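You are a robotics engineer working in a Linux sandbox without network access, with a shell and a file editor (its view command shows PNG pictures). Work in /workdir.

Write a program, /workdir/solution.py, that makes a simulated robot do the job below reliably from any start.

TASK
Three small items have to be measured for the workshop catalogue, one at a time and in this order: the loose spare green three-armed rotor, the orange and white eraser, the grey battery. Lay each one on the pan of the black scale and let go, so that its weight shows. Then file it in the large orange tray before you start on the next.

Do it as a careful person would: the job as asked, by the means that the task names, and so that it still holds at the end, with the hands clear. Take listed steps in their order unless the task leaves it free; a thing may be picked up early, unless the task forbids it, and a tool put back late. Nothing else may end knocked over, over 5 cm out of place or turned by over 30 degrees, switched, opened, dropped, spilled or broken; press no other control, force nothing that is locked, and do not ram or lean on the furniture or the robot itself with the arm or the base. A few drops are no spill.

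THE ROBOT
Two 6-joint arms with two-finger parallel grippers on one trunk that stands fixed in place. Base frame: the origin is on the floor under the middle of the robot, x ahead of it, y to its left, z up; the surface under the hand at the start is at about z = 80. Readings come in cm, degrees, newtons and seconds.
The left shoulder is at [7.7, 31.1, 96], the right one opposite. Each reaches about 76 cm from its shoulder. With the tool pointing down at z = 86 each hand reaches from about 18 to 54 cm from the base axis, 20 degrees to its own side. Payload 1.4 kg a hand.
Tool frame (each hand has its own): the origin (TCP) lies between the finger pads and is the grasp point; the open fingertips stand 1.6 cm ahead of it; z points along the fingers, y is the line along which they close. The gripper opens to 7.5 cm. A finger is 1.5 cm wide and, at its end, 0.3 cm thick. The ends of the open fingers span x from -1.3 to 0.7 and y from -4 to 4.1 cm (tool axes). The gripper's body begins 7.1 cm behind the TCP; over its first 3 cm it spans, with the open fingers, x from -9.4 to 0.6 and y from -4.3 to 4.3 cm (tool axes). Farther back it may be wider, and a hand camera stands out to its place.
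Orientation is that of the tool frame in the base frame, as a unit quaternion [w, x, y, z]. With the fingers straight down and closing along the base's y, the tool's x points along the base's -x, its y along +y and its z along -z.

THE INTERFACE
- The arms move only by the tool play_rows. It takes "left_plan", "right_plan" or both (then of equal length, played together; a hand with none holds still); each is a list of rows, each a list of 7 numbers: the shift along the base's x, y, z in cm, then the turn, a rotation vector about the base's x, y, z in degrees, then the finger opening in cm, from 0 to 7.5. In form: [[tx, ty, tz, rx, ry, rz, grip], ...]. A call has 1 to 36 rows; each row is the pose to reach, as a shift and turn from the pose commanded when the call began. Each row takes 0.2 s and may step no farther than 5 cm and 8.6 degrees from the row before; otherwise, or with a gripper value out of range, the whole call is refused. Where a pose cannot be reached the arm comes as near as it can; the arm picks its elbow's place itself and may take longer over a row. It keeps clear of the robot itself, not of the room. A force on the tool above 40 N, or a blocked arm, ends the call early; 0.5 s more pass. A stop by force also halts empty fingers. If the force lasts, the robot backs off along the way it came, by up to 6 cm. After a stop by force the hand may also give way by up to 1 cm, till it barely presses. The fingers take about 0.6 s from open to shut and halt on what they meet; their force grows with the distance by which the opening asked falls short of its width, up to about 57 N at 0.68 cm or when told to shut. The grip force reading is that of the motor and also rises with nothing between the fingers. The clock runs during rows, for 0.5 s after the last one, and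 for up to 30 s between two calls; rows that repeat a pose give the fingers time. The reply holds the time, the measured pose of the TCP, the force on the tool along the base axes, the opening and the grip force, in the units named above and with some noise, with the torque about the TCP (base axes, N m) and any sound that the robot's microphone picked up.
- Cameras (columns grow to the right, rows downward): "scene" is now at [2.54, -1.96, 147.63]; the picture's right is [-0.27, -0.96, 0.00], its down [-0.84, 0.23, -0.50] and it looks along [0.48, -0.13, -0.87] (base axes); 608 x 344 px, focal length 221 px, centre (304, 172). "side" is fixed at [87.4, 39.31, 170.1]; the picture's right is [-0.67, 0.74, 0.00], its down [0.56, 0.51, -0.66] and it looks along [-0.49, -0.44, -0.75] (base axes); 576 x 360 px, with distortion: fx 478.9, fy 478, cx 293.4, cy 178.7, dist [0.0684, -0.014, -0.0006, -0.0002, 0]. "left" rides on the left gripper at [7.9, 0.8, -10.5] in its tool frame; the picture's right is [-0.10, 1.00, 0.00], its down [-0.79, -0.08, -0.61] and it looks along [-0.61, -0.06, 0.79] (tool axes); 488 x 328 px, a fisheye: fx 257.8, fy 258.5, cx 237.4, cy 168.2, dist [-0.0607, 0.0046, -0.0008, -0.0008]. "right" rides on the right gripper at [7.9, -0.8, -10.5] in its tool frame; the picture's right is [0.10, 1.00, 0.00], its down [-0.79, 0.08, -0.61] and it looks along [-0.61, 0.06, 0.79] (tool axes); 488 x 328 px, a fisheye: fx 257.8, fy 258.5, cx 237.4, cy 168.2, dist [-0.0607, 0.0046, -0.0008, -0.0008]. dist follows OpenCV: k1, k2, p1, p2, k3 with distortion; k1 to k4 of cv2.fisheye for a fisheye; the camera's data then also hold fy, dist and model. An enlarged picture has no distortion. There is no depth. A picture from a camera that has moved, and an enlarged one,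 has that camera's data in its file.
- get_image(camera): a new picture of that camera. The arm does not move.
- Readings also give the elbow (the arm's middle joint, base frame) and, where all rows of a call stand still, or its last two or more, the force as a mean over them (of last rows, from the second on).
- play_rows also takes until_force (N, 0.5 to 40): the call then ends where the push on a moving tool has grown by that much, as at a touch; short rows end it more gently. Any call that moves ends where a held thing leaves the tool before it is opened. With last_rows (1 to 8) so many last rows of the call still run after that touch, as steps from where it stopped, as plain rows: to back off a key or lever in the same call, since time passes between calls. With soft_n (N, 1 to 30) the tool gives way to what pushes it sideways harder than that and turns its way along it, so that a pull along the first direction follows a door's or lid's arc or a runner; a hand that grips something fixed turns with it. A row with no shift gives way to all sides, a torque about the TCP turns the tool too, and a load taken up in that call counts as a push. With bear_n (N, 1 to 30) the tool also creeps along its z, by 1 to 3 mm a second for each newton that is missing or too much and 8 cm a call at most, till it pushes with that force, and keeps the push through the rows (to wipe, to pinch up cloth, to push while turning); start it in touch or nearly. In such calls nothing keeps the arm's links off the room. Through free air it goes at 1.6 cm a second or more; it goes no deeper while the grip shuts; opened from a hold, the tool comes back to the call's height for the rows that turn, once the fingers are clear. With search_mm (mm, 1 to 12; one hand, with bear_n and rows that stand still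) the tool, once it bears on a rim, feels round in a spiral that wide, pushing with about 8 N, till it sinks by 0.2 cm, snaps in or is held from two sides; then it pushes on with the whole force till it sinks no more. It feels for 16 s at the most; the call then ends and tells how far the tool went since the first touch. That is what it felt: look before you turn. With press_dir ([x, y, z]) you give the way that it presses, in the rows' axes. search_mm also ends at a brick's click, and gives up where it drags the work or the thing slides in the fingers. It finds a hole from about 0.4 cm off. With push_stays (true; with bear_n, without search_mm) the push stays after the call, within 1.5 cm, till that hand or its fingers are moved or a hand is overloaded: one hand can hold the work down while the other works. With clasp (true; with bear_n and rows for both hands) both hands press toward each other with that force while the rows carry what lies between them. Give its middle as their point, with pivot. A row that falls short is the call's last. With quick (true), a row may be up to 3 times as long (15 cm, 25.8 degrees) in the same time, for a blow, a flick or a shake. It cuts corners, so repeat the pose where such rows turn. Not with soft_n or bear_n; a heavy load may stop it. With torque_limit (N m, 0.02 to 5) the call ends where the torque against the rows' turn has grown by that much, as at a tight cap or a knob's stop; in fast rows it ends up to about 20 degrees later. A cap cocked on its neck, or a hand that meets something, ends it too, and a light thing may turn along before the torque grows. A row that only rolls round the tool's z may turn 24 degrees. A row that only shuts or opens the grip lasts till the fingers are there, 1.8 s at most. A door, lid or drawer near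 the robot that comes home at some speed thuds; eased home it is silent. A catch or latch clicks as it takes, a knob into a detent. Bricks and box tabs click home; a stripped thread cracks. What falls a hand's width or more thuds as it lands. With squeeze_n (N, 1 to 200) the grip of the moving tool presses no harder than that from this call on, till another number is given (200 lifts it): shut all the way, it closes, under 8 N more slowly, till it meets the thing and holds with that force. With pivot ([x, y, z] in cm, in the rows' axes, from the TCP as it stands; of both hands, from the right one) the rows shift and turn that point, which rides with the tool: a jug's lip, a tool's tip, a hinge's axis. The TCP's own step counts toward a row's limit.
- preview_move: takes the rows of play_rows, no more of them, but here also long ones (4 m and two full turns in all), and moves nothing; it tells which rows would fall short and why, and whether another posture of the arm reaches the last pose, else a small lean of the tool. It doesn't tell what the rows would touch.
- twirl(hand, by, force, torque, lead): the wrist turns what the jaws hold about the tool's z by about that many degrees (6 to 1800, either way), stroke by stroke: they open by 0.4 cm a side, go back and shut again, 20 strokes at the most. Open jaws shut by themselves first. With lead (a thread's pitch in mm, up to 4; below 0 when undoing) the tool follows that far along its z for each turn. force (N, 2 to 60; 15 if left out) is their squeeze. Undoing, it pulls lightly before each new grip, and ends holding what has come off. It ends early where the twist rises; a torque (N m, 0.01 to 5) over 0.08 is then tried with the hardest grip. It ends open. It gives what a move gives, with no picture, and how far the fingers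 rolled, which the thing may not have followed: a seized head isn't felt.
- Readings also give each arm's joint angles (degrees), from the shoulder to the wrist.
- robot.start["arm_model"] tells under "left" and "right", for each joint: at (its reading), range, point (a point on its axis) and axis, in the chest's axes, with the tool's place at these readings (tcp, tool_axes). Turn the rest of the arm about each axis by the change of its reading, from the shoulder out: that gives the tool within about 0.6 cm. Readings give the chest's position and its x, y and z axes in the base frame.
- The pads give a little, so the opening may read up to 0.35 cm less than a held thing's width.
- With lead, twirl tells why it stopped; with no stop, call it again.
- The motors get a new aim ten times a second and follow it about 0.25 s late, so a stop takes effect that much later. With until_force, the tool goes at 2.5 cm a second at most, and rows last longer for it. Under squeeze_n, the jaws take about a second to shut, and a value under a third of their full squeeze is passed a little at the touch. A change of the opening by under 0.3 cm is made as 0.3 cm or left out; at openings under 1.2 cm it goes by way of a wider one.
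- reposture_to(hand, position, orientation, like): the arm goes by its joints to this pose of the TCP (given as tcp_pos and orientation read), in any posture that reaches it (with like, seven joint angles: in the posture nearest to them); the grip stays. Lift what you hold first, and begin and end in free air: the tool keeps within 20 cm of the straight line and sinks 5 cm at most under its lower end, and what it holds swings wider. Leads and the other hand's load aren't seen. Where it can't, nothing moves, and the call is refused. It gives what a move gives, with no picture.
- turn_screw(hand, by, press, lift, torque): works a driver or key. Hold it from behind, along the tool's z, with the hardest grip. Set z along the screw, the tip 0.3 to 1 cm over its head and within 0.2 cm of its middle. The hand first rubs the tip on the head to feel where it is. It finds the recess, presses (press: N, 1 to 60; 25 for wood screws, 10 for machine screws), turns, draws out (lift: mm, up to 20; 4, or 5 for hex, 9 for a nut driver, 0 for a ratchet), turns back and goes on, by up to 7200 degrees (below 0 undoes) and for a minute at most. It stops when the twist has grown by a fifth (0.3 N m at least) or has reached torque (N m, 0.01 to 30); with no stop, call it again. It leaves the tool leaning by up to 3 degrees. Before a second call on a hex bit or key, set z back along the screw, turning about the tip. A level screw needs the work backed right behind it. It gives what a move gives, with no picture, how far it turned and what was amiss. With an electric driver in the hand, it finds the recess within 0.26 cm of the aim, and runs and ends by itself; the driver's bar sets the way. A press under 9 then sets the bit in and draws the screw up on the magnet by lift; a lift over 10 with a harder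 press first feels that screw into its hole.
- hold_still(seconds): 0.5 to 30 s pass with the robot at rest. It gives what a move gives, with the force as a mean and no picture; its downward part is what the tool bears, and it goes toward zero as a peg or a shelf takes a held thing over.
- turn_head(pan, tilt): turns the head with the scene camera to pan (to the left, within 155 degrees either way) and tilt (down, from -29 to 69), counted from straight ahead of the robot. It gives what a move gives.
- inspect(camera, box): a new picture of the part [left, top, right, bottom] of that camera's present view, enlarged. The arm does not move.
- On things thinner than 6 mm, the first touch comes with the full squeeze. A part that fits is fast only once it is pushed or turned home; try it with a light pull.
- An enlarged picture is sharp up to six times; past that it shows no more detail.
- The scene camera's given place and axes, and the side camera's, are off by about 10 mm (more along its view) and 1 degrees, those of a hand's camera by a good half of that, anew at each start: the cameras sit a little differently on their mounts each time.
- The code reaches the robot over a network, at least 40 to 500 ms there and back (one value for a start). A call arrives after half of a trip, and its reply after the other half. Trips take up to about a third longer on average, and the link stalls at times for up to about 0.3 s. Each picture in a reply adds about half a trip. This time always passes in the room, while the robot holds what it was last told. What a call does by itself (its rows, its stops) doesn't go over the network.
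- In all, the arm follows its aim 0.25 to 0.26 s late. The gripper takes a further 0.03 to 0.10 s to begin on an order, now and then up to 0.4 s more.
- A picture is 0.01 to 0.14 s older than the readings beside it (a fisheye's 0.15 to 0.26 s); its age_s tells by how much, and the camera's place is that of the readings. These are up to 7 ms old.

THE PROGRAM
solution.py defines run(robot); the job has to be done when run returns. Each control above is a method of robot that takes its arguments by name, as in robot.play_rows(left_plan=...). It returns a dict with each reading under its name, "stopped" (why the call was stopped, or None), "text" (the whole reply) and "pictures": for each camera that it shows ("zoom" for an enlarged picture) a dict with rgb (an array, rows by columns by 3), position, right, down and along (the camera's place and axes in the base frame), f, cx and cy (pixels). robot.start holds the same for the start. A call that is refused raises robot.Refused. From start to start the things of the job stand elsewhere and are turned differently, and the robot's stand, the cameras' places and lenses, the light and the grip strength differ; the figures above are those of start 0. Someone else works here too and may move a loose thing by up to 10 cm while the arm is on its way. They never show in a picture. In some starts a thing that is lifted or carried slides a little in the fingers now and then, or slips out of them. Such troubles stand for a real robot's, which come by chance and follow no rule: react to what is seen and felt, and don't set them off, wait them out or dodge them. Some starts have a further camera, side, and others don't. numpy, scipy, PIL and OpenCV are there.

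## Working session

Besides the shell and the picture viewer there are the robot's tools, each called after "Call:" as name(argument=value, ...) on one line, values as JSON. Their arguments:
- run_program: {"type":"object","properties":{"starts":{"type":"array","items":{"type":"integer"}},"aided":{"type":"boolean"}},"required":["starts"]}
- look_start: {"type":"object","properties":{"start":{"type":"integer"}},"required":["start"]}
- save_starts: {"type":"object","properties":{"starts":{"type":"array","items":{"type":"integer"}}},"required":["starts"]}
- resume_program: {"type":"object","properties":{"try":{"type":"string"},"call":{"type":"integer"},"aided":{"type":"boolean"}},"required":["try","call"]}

Start 0 reads:
time: 0.0
left_tcp_pos: [26.38, 46.45, 97.19]
left_orientation: [-0.001, -0.002, 1.0, 0.007]
left_wrist_force: [0.9, 0.3, -0.4]
left_torque: [0.04, 0.01, -0.05]
left_gripper_width: 7.5
left_grip_force: 0.0
left_joint angles: [-33.2, 5.2, 0.0, 101.0, 73.4, 90.7, -33.0]
left_elbow: [9.71, 32.41, 122.29]
right_tcp_pos: [31.64, -10.98, 97.5]
right_orientation: [0.005, -0.001, 1.0, 0.0]
right_wrist_force: [0.1, -0.1, -0.1]
right_torque: [0.0, -0.01, 0.03]
right_gripper_width: 7.5
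right_grip_force: 0.0
right_joint angles: [32.5, 17.9, 0.0, 84.8, 76.8, 90.3, 32.4]
right_elbow: [14.52, -24.58, 121.11]
chest position: [-0.01, -0.01, 95.99]
chest axes: [[1.0, -0.0002, 0.0], [0.0002, 1.0, 0.0], [0.0, 0.0, 1.0]]
head pan, tilt: [-15.4, 60.1]
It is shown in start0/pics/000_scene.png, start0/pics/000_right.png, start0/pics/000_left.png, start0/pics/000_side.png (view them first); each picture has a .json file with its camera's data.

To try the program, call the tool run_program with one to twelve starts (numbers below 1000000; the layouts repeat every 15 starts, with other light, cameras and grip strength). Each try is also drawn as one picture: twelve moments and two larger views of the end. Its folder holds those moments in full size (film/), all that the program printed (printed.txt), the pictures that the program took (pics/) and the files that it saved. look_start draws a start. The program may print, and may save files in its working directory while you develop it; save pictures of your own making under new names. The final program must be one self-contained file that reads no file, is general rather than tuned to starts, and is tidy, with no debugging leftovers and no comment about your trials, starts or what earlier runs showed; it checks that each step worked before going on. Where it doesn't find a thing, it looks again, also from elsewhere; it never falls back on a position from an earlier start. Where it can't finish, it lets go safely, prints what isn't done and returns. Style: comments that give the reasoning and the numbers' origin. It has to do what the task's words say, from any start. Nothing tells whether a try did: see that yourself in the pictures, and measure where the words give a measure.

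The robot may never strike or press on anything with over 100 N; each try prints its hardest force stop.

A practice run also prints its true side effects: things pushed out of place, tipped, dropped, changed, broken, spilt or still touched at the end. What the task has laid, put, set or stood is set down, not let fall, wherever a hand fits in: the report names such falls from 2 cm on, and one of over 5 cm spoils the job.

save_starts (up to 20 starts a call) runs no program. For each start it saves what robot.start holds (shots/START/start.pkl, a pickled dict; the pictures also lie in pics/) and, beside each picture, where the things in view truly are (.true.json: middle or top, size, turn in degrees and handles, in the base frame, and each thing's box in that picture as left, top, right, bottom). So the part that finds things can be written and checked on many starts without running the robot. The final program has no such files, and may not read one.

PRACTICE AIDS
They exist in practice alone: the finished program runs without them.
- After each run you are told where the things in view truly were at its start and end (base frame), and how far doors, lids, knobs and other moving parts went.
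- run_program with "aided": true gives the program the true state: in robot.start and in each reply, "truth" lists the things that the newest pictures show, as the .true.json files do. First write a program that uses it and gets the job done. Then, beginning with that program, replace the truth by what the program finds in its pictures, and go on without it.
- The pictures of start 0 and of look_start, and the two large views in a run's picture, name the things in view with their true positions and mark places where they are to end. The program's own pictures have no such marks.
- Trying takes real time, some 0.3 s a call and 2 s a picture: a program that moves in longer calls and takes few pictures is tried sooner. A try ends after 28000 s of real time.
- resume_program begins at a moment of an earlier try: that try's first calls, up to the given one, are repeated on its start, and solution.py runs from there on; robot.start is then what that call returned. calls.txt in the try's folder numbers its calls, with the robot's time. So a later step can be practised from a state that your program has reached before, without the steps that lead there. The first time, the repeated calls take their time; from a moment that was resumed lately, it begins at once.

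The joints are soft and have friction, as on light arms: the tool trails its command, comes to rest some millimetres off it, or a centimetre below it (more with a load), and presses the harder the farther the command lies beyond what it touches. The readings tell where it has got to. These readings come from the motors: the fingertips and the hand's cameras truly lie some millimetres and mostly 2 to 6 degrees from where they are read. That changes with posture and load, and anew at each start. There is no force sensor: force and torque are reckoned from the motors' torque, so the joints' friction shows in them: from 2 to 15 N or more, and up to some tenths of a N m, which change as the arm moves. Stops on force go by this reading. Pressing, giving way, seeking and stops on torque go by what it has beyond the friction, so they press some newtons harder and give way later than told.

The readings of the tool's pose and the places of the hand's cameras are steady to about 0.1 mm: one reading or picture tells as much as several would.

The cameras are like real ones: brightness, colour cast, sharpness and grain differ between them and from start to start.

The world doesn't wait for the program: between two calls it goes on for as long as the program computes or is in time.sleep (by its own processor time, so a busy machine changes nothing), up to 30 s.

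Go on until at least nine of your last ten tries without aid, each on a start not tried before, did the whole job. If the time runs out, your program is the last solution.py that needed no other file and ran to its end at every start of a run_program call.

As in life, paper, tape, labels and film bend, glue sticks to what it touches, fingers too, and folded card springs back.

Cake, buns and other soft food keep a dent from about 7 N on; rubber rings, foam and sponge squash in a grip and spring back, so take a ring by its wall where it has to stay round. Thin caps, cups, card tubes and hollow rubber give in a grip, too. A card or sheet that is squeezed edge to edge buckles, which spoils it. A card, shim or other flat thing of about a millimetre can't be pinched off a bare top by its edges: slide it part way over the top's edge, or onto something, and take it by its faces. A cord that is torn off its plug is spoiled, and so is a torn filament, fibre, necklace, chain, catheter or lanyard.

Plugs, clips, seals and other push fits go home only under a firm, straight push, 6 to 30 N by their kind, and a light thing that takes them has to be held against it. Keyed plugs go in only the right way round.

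```bash
cd /workdir; ls -laR . | head -50; cat start0/pics/*.json; nproc; python3 -c "import cv2, scipy, numpy; print(cv2.__version__, scipy.__version__, numpy.__version__)"; python3 --version
```

```text
.:
total 16
drwxr-xr-x  4 agent agent 4096 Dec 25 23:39 .
drwxr-xr-x 22 root  root  4096 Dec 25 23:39 ..
drwxr-xr-x  2 agent agent 4096 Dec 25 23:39 pics
drwxr-xr-x  3 agent agent 4096 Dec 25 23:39 start0

./pics:
total 8
drwxr-xr-x 2 agent agent 4096 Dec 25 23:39 .
drwxr-xr-x 4 agent agent 4096 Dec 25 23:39 ..

./start0:
total 12
drwxr-xr-x 3 agent agent 4096 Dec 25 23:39 .
drwxr-xr-x 4 agent agent 4096 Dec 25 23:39 ..
drwxr-xr-x 2 agent agent 4096 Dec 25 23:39 pics

./start0/pics:
total 1188
drwxr-xr-x 2 agent agent   4096 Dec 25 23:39 .
drwxr-xr-x 3 agent agent   4096 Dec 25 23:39 ..
-rw-r--r-- 1 agent agent    275 Jan  1  1970 000_left.json
-rw-r--r-- 1 agent agent 236505 Jan  1  1970 000_left.png
-rw-r--r-- 1 agent agent    273 Jan  1  1970 000_right.json
-rw-r--r-- 1 agent agent 225917 Jan  1  1970 000_right.png
-rw-r--r-- 1 agent agent    194 Jan  1  1970 000_scene.json
-rw-r--r-- 1 agent agent 339286 Jan  1  1970 000_scene.png
-rw-r--r-- 1 agent agent    273 Jan  1  1970 000_side.json
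-rw-r--r-- 1 agent agent 382056 Jan  1  1970 000_side.png
{"position": [18.49, 47.05, 107.73], "right": [0.0922, 0.9957, 0.0125], "down": [0.7888, -0.0807, 0.6093], "along": [0.6077, -0.0463, -0.7929], "f": 257.8, "cx": 237.4, "cy": 168.2, "fy": 258.5, "dist": [-0.0607, 0.0046, -0.0008, -0.0008], "model": "fisheye", "age_s": 0.202}{"position": [23.61, -11.62, 107.92], "right": [-0.1003, 0.995, -0.0029], "down": [0.7807, 0.0804, 0.6197], "along": [0.6168, 0.06, -0.7849], "f": 257.8, "cx": 237.4, "cy": 168.2, "fy": 258.5, "dist": [-0.0607, 0.0046, -0.0008, -0.0008], "model": "fisheye", "age_s": 0.196}{"position": [2.54, -1.96, 147.63], "right": [-0.266, -0.964, 0.0], "down": [-0.8359, 0.2306, -0.4982], "along": [0.4802, -0.1325, -0.8671], "f": 220.6, "cx": 304.0, "cy": 172.0, "age_s": 0.045}{"position": [87.4, 39.31, 170.1], "right": [-0.6744, 0.7383, 0.0], "down": [0.5556, 0.5075, -0.6586], "along": [-0.4863, -0.4442, -0.7525], "f": 478.9, "cx": 293.4, "cy": 178.7, "fy": 478.0, "dist": [0.0684, -0.014, -0.0006, -0.0002, 0], "model": "radial", "age_s": 0.119}2
4.12.0 1.16.1 2.3.5
Python 3.13.15
```

View /workdir/start0/pics/000_scene.png

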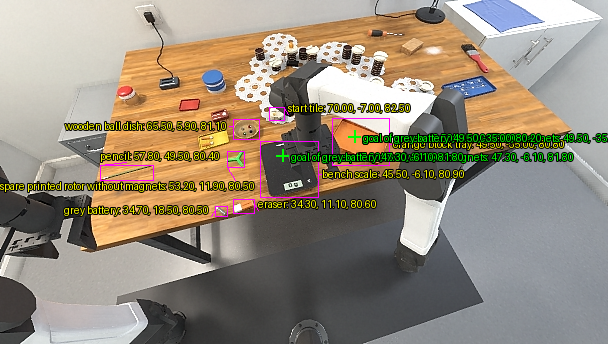

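View /workdir/start0/pics/000_right.png

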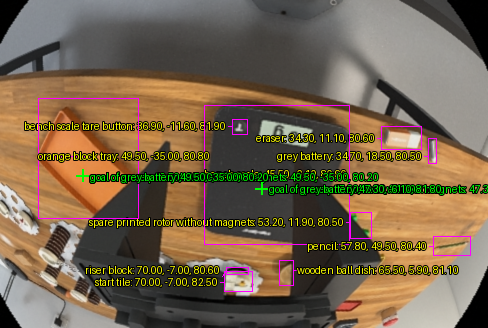

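View /workdir/start0/pics/000_left.png

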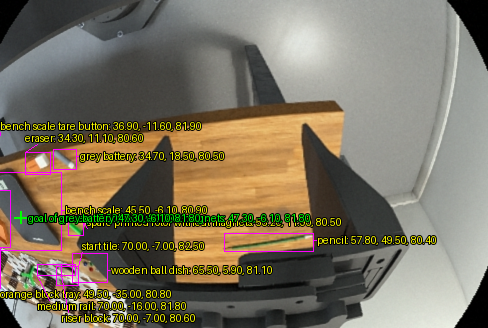

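View /workdir/start0/pics/000_side.png

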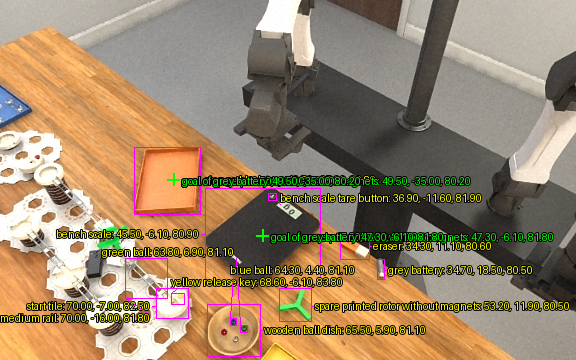

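Call:
save_starts(starts=[0,1,2,3,4,5,6,7,8,9,10,11,12,13,14,15,16,17,18,19])

```text
shots/0: start.pkl, pics/000_scene.true.json, pics/000_right.true.json, pics/000_left.true.json, pics/000_side.true.json
shots/1: start.pkl, pics/000_scene.true.json, pics/000_right.true.json, pics/000_left.true.json, pics/000_side.true.json
shots/2: start.pkl, pics/000_scene.true.json, pics/000_right.true.json, pics/000_left.true.json, pics/000_side.true.json
shots/3: start.pkl, pics/000_scene.true.json, pics/000_right.true.json, pics/000_left.true.json, pics/000_side.true.json
shots/4: start.pkl, pics/000_scene.true.json, pics/000_right.true.json, pics/000_left.true.json, pics/000_side.true.json
shots/5: start.pkl, pics/000_scene.true.json, pics/000_right.true.json, pics/000_left.true.json, pics/000_side.true.json
shots/6: start.pkl, pics/000_scene.true.json, pics/000_right.true.json, pics/000_left.true.json, pics/000_side.true.json
shots/7: start.pkl, pics/000_scene.true.json, pics/000_right.true.json, pics/000_left.true.json, pics/000_side.true.json
shots/8: start.pkl, pics/000_scene.true.json, pics/000_right.true.json, pics/000_left.true.json, pics/000_side.true.json
shots/9: start.pkl, pics/000_scene.true.json, pics/000_right.true.json, pics/000_left.true.json, pics/000_side.true.json
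shots/10: start.pkl, pics/000_scene.true.json, pics/000_right.true.json, pics/000_left.true.json, pics/000_side.true.json
shots/11: start.pkl, pics/000_scene.true.json, pics/000_right.true.json, pics/000_left.true.json, pics/000_side.true.json
shots/12: start.pkl, pics/000_scene.true.json, pics/000_right.true.json, pics/000_left.true.json, pics/000_side.true.json
shots/13: start.pkl, pics/000_scene.true.json, pics/000_right.true.json, pics/000_left.true.json, pics/000_side.true.json
shots/14: start.pkl, pics/000_scene.true.json, pics/000_right.true.json, pics/000_left.true.json, pics/000_side.true.json
shots/15: start.pkl, pics/000_scene.true.json, pics/000_right.true.json, pics/000_left.true.json, pics/000_side.true.json
shots/16: start.pkl, pics/000_scene.true.json, pics/000_right.true.json, pics/000_left.true.json, pics/000_side.true.json
shots/17: start.pkl, pics/000_scene.true.json, pics/000_right.true.json, pics/000_left.true.json, pics/000_side.true.json
shots/18: start.pkl, pics/000_scene.true.json, pics/000_right.true.json, pics/000_left.true.json, pics/000_side.true.json
shots/19: start.pkl, pics/000_scene.true.json, pics/000_right.true.json, pics/000_left.true.json, pics/000_side.true.json
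```

```bash
cd /workdir; ls shots/0 shots/0/pics shots/1/pics; python3 -c "
import json,pickle
for c in ['scene','side','right']:
    print(c); print(json.dumps(json.load(open(f'shots/0/pics/000_{c}.true.json')))[:6000])
s=pickle.load(open('shots/0/start.pkl','rb'))
for k,v in s.items():
    if k=='pictures':
        for c,p in v.items(): print(c,{a:(b.shape if hasattr(b,'shape') and a=='rgb' else b) for a,b in p.items()})
    else: print(k,repr(v))
"
```

```text
shots/0:
pics
start.pkl

shots/0/pics:
000_left.json
000_left.png
000_left.true.json
000_right.json
000_right.png
000_right.true.json
000_scene.json
000_scene.png
000_scene.true.json
000_side.json
000_side.png
000_side.true.json

shots/1/pics:
000_left.json
000_left.png
000_left.true.json
000_right.json
000_right.png
000_right.true.json
000_scene.json
000_scene.png
000_scene.true.json
000_side.json
000_side.png
000_side.true.json
scene
{"time_s": 0.0, "things": [{"name": "spare printed rotor without magnets", "centre": [53.2, 11.9, 80.5], "size": [6.0, 6.8, 0.9], "yaw": -97.0, "tilt": 0, "foot_top_z": [80.0, 80.9], "box": [227, 151, 244, 167]}, {"name": "bench scale pan", "top": [47.3, -6.1, 81.8], "size": [14.6, 14.0], "yaw": -90.0}, {"name": "orange block tray", "top": [49.5, -35.0, 80.2], "size": [19.4, 13.4], "yaw": -133.0}, {"name": "eraser", "centre": [34.3, 11.1, 80.6], "size": [6.2, 2.2, 1.2], "yaw": 98.0, "tilt": 0, "foot_top_z": [80.0, 81.2], "box": [233, 199, 254, 213]}, {"name": "grey battery", "centre": [34.7, 18.5, 80.5], "size": [4.4, 1.0, 1.0], "yaw": 41.0, "tilt": 0, "foot_top_z": [80.0, 81.0], "box": [215, 206, 227, 216]}, {"name": "bench scale tare button", "centre": [36.9, -11.6, 81.9], "handles": [[36.9, -11.6, 82.1]], "moves": "slides", "axis": [0.0, 0.0, -1.0], "now": -0.0, "shut_open":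 [0.0, 0.2]}, {"name": "bench scale", "centre": [45.5, -6.1, 80.9], "size": [17.0, 22.0, 1.8], "yaw": -90.0, "tilt": 0, "foot_top_z": [80.0, 81.8], "box": [260, 141, 318, 197]}, {"name": "orange block tray", "centre": [49.5, -35.0, 80.8], "size": [20.0, 14.0, 1.6], "yaw": -133.0, "tilt": 0, "foot_top_z": [80.0, 81.6], "box": [332, 118, 389, 165]}, {"name": "pencil", "centre": [57.8, 49.5, 80.4], "size": [17.2, 0.8, 0.8], "yaw": -85.0, "tilt": 0, "foot_top_z": [80.0, 80.8], "box": [100, 165, 153, 180]}, {"name": "yellow release key", "centre": [68.6, -6.1, 83.8], "moves": "slides", "axis": [0.0, 0.0, -1.0], "now": -0.0, "shut_open": [0.0, 0.5]}, {"name": "blue ball", "centre": [64.3, 4.4, 81.1], "size": [1.3, 1.3, 1.3], "yaw": -90.0, "tilt": 0, "foot_top_z": [80.5, 81.8]}, {"name": "green ball", "centre": [63.8, 6.9, 81.1], "size": [1.3, 1.3, 1.3], "yaw": -90.0, "tilt": 0, "foot_top_z": [80.5, 81.8]}, {"name": "start tile", "centre": [70.0, -7.0, 82.5], "size": [5.9, 6.0, 1.9], "yaw": -90.0, "tilt": 0, "foot_top_z": [81.5, 83.4], "box": [269, 107, 284, 120]}, {"name": "medium rail", "centre": [70.0, -16.0, 81.8], "size": [13.4, 1.6, 0.6], "yaw": -90.0, "tilt": 4, "foot_top_z": [81.0, 82.6]}, {"name": "wooden ball dish", "centre": [65.5, 5.9, 81.1], "size": [10.1, 9.8, 2.2], "yaw": -90.0, "tilt": 0, "foot_top_z": [80.0, 82.2], "box": [233, 119, 259, 139]}, {"name": "riser block", "centre": [70.0, -7.0, 80.6], "size": [4.5, 4.5, 1.3], "yaw": -150.0, "tilt": 0, "foot_top_z": [80.0, 81.3]}]}
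side
{"time_s": 0.0, "things": [{"name": "spare printed rotor without magnets", "centre": [53.2, 11.9, 80.5], "size": [6.0, 6.8, 0.9], "yaw": -97.0, "tilt": 0, "foot_top_z": [80.0, 80.9], "box": [279, 288, 311, 321]}, {"name": "bench scale pan", "top": [47.3, -6.1, 81.8], "size": [14.6, 14.0], "yaw": -90.0}, {"name": "orange block tray", "top": [49.5, -35.0, 80.2], "size": [19.4, 13.4], "yaw": -133.0}, {"name": "eraser", "centre": [34.3, 11.1, 80.6], "size": [6.2, 2.2, 1.2], "yaw": 98.0, "tilt": 0, "foot_top_z": [80.0, 81.2], "box": [340, 236, 369, 259]}, {"name": "grey battery", "centre": [34.7, 18.5, 80.5], "size": [4.4, 1.0, 1.0], "yaw": 41.0, "tilt": 0, "foot_top_z": [80.0, 81.0], "box": [377, 259, 384, 279]}, {"name": "bench scale tare button", "centre": [36.9, -11.6, 81.9], "handles": [[36.9, -11.6, 82.1]], "moves": "slides", "axis": [0.0, 0.0, -1.0], "now": -0.0, "shut_open": [0.0, 0.2], "box": [268, 193, 276, 200]}, {"name": "bench scale", "centre": [45.5, -6.1, 80.9], "size": [17.0, 22.0, 1.8], "yaw": -90.0, "tilt": 0, "foot_top_z": [80.0, 81.8], "box": [205, 188, 320, 285]}, {"name": "orange block tray", "centre": [49.5, -35.0, 80.8], "size": [20.0, 14.0, 1.6], "yaw": -133.0, "tilt": 0, "foot_top_z": [80.0, 81.6], "box": [134, 147, 200, 214]}, {"name": "pencil", "centre": [57.8, 49.5, 80.4], "size": [17.2, 0.8, 0.8], "yaw": -85.0, "tilt": 0, "foot_top_z": [80.0, 80.8]}, {"name": "yellow release key", "centre": [68.6, -6.1, 83.8], "moves": "slides", "axis": [0.0, 0.0, -1.0], "now": -0.0, "shut_open": [0.0, 0.5], "box": [171, 293, 184, 304]}, {"name": "blue ball", "centre": [64.3, 4.4, 81.1], "size": [1.3, 1.3, 1.3], "yaw": -90.0, "tilt": 0, "foot_top_z": [80.5, 81.8], "box": [230, 318, 236, 325]}, {"name": "green ball", "centre": [63.8, 6.9, 81.1], "size": [1.3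, 1.3, 1.3], "yaw": -90.0, "tilt": 0, "foot_top_z": [80.5, 81.8], "box": [240, 325, 247, 332]}, {"name": "start tile", "centre": [70.0, -7.0, 82.5], "size": [5.9, 6.0, 1.9], "yaw": -90.0, "tilt": 0, "foot_top_z": [81.5, 83.4], "box": [156, 288, 188, 318]}, {"name": "medium rail", "centre": [70.0, -16.0, 81.8], "size": [13.4, 1.6, 0.6], "yaw": -90.0, "tilt": 4, "foot_top_z": [81.0, 82.6], "box": [125, 258, 167, 298]}, {"name": "wooden ball dish", "centre": [65.5, 5.9, 81.1], "size": [10.1, 9.8, 2.2], "yaw": -90.0, "tilt": 0, "foot_top_z": [80.0, 82.2], "box": [207, 304, 260, 356]}, {"name": "riser block", "centre": [70.0, -7.0, 80.6], "size": [4.5, 4.5, 1.3], "yaw": -150.0, "tilt": 0, "foot_top_z": [80.0, 81.3]}]}
right
{"time_s": 0.0, "things": [{"name": "spare printed rotor without magnets", "centre": [53.2, 11.9, 80.5], "size": [6.0, 6.8, 0.9], "yaw": -97.0, "tilt": 0, "foot_top_z": [80.0, 80.9], "box": [350, 212, 371, 238]}, {"name": "bench scale pan", "top": [47.3, -6.1, 81.8], "size": [14.6, 14.0], "yaw": -90.0}, {"name": "orange block tray", "top": [49.5, -35.0, 80.2], "size": [19.4, 13.4], "yaw": -133.0}, {"name": "eraser", "centre": [34.3, 11.1, 80.6], "size": [6.2, 2.2, 1.2], "yaw": 98.0, "tilt": 0, "foot_top_z": [80.0, 81.2], "box": [381, 126, 421, 149]}, {"name": "grey battery", "centre": [34.7, 18.5, 80.5], "size": [4.4, 1.0, 1.0], "yaw": 41.0, "tilt": 0, "foot_top_z": [80.0, 81.0], "box": [428, 138, 436, 163]}, {"name": "bench scale tare button", "centre": [36.9, -11.6, 81.9], "handles": [[36.9, -11.6, 82.1]], "moves": "slides", "axis": [0.0, 0.0, -1.0], "now": -0.0, "shut_open": [0.0, 0.2], "box": [232, 119, 247, 134]}, {"name": "bench scale", "centre": [45.5, -6.1, 80.9], "size": [17.0, 22.0, 1.8], "yaw": -90.0, "tilt": 0, "foot_top_z": [80.0, 81.8], "box":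 [204, 105, 349, 244]}, {"name": "orange block tray", "centre": [49.5, -35.0, 80.8], "size": [20.0, 14.0, 1.6], "yaw": -133.0, "tilt": 0, "foot_top_z": [80.0, 81.6], "box": [38, 98, 138, 218]}, {"name": "pencil", "centre": [57.8, 49.5, 80.4], "size": [17.2, 0.8, 0.8], "yaw": -85.0, "tilt": 0, "foot_top_z": [80.0, 80.8], "box": [433, 236, 470, 255]}, {"name": "yellow release key", "centre": [68.6, -6.1, 83.8], "moves": "slides", "axis": [0.0, 0.0, -1.0], "now": -0.0, "shut_open": [0.0, 0.5]}, {"name": "blue ball", "centre": [64.3, 4.4, 81.1], "size": [1.3, 1.3, 1.3], "yaw": -90.0, "tilt": 0, "foot_top_z": [80.5, 81.8]}, {"name": "green ball", "centre": [63.8, 6.9, 81.1], "size": [1.3, 1.3, 1.3], "yaw": -90.0, "tilt": 0, "foot_top_z": [80.5, 81.8]}, {"name": "start tile", "centre": [70.0, -7.0, 82.5], "size": [5.9, 6.0, 1.9], "yaw": -90.0, "tilt": 0, "foot_top_z": [81.5, 83.4], "box": [224, 271, 252, 291]}, {"name": "medium rail", "centre": [70.0, -16.0, 81.8], "size": [13.4, 1.6, 0.6], "yaw": -90.0, "tilt": 4, "foot_top_z": [81.0, 82.6]}, {"name": "wooden ball dish", "centre": [65.5, 5.9, 81.1], "size": [10.1, 9.8, 2.2], "yaw": -90.0, "tilt": 0, "foot_top_z": [80.0, 82.2], "box": [279, 260, 293, 285]}, {"name": "riser block", "centre": [70.0, -7.0, 80.6], "size": [4.5, 4.5, 1.3], "yaw": -150.0, "tilt": 0, "foot_top_z": [80.0, 81.3], "box": [226, 267, 248, 274]}]}
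stopped None
text 'time: 0.0\nleft_tcp_pos: [26.38, 46.45, 97.19]\nleft_orientation: [-0.001, -0.002, 1.0, 0.007]\nleft_wrist_force: [0.9, 0.3, -0.4]\nleft_torque: [0.04, 0.01, -0.05]\nleft_gripper_width: 7.5\nleft_grip_force: 0.0\nleft_joint angles: [-33.2, 5.2, 0.0, 101.0, 73.4, 90.7, -33.0]\nleft_elbow: [9.71, 32.41, 122.29]\nright_tcp_pos: [31.64, -10.98, 97.5]\nright_orientation: [0.005, -0.001, 1.0, 0.0]\nright_wrist_force: [0.1, -0.1, -0.1]\nright_torque: [0.0, -0.01, 0.03]\nright_gripper_width: 7.5\nright_grip_force: 0.0\nright_joint angles: [32.5, 17.9, 0.0, 84.8, 76.8, 90.3, 32.4]\nright_elbow: [14.52, -24.58, 121.11]\nchest position: [-0.01, -0.01, 95.99]\nchest axes: [[1.0, -0.0002, 0.0], [0.0002, 1.0, 0.0], [0.0, 0.0, 1.0]]\nhead pan, tilt: [-15.4, 60.1]'
time 0.0
left_tcp_pos [26.38, 46.45, 97.19]
left_orientation [-0.001, -0.002, 1.0, 0.007]
left_wrist_force [0.9, 0.3, -0.4]
left_torque [0.04, 0.01, -0.05]
left_gripper_width 7.5
left_grip_force 0.0
left_joint angles [-33.2, 5.2, 0.0, 101.0, 73.4, 90.7, -33.0]
left_elbow [9.71, 32.41, 122.29]
right_tcp_pos [31.64, -10.98, 97.5]
right_orientation [0.005, -0.001, 1.0, 0.0]
right_wrist_force [0.1, -0.1, -0.1]
right_torque [0.0, -0.01, 0.03]
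right_gripper_width 7.5
right_grip_force 0.0
right_joint angles [32.5, 17.9, 0.0, 84.8, 76.8, 90.3, 32.4]
right_elbow [14.52, -24.58, 121.11]
chest position [-0.01, -0.01, 95.99]
chest axes [[1.0, -0.0002, 0.0], [0.0002, 1.0, 0.0], [0.0, 0.0, 1.0]]
head pan, tilt [-15.4, 60.1]
scene {'position': array([  2.54,  -1.96, 147.63]), 'right': array([-0.266, -0.964,  0.   ]), 'down': array([-0.8359,  0.2306, -0.4982]), 'along': array([ 0.4802, -0.1325, -0.8671]), 'f': 220.6, 'cx': 304.0, 'cy': 172.0, 'age_s': 0.045, 'rgb': (344, 608, 3)}
right {'position': array([ 23.61, -11.62, 107.92]), 'right': array([-0.1003,  0.995 , -0.0029]), 'down': array([0.7807, 0.0804, 0.6197]), 'along': array([ 0.6168,  0.06  , -0.7849]), 'f': 257.8, 'cx': 237.4, 'cy': 168.2, 'fy': 258.5, 'dist': array([-0.0607,  0.0046, -0.0008, -0.0008]), 'model': 'fisheye', 'age_s': 0.196, 'rgb': (328, 488, 3)}
left {'position': array([ 18.49,  47.05, 107.73]), 'right': array([0.0922, 0.9957, 0.0125]), 'down': array([ 0.7888, -0.0807,  0.6093]), 'along': array([ 0.6077, -0.0463, -0.7929]), 'f': 257.8, 'cx': 237.4, 'cy': 168.2, 'fy': 258.5, 'dist': array([-0.0607,  0.0046, -0.0008, -0.0008]), 'model': 'fisheye', 'age_s': 0.202, 'rgb': (328, 488, 3)}
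side {'position': array([ 87.4 ,  39.31, 170.1 ]), 'right': array([-0.6744,  0.7383,  0.    ]), 'down': array([ 0.5556,  0.5075, -0.6586]), 'along': array([-0.4863, -0.4442, -0.7525]), 'f': 478.9, 'cx': 293.4, 'cy': 178.7, 'fy': 478.0, 'dist': array([ 0.0684, -0.014 , -0.0006, -0.0002,  0.    ]), 'model': 'radial', 'age_s': 0.119, 'rgb': (360, 576, 3)}
arm_model {'left': {'at': [-33.22, 5.21, 0.0, 101.01, 73.42, 90.74, -33.01], 'range': [[-148.0, 173.0], [-88.0, 118.0], [0.0, 0.0], [2.0, 175.0], [-88.0, 88.0], [2.0, 178.0], [-118.0, 118.0]], 'point': [[6.0, 30.0, -4.09], [7.67, 31.09, 0.0], [7.67, 31.09, 0.0], [9.68, 32.41, 26.29], [30.76, 46.22, 25.21], [34.1, 48.41, 17.83], [30.79, 46.29, 14.28]], 'axis': [[0.0, 0.0, -1.0], [-0.5479, 0.8365, 0.0], [0.0, 0.0, 0.0], [-0.5479, 0.8365, 0.0], [-0.5479, 0.8365, 0.0], [0.8365, 0.5479, 0.0061], [0.0019, -0.0141, 0.9999]], 'slides': [False, False, False, False, False, False, False], 'tcp': [26.37, 46.46, 1.19], 'tool_axes': [[-1.0, -0.0038, 0.0019], [-0.0038, 0.9999, 0.0141], [-0.0019, 0.0141, -0.9999]]}, 'right': {'at': [32.51, 17.93, 0.0, 84.82, 76.76, 90.32, 32.41], 'range': [[-148.0, 173.0], [-88.0, 118.0], [0.0, 0.0], [2.0, 175.0], [-88.0, 88.0], [2.0, 178.0], [-118.0, 118.0]], 'point': [[6.0, -30.0, -4.09], [7.69, -28.92, 0.0], [7.69, -28.92, 0.0], [14.54, -24.55, 25.12], [35.81, -11.0, 25.56], [39.19, -8.85, 18.2], [35.9, -10.97, 14.63]], 'axis': [[0.0, 0.0, 1.0], [-0.5374, 0.8433, 0.0], [0.0, 0.0, 0.0], [-0.5374, 0.8433, 0.0], [-0.5374, 0.8433, 0.0], [-0.8433, -0.5374, -0.0085], [0.0102, -0.0002, -0.9999]], 'slides': [False, False, False, False, False, False, False], 'tcp': [31.63, -10.98, 1.49], 'tool_axes': [[-0.9999, -0.0017, -0.0102], [-0.0017, 1.0, -0.0002], [0.0102, -0.0002, -0.9999]]}}
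```

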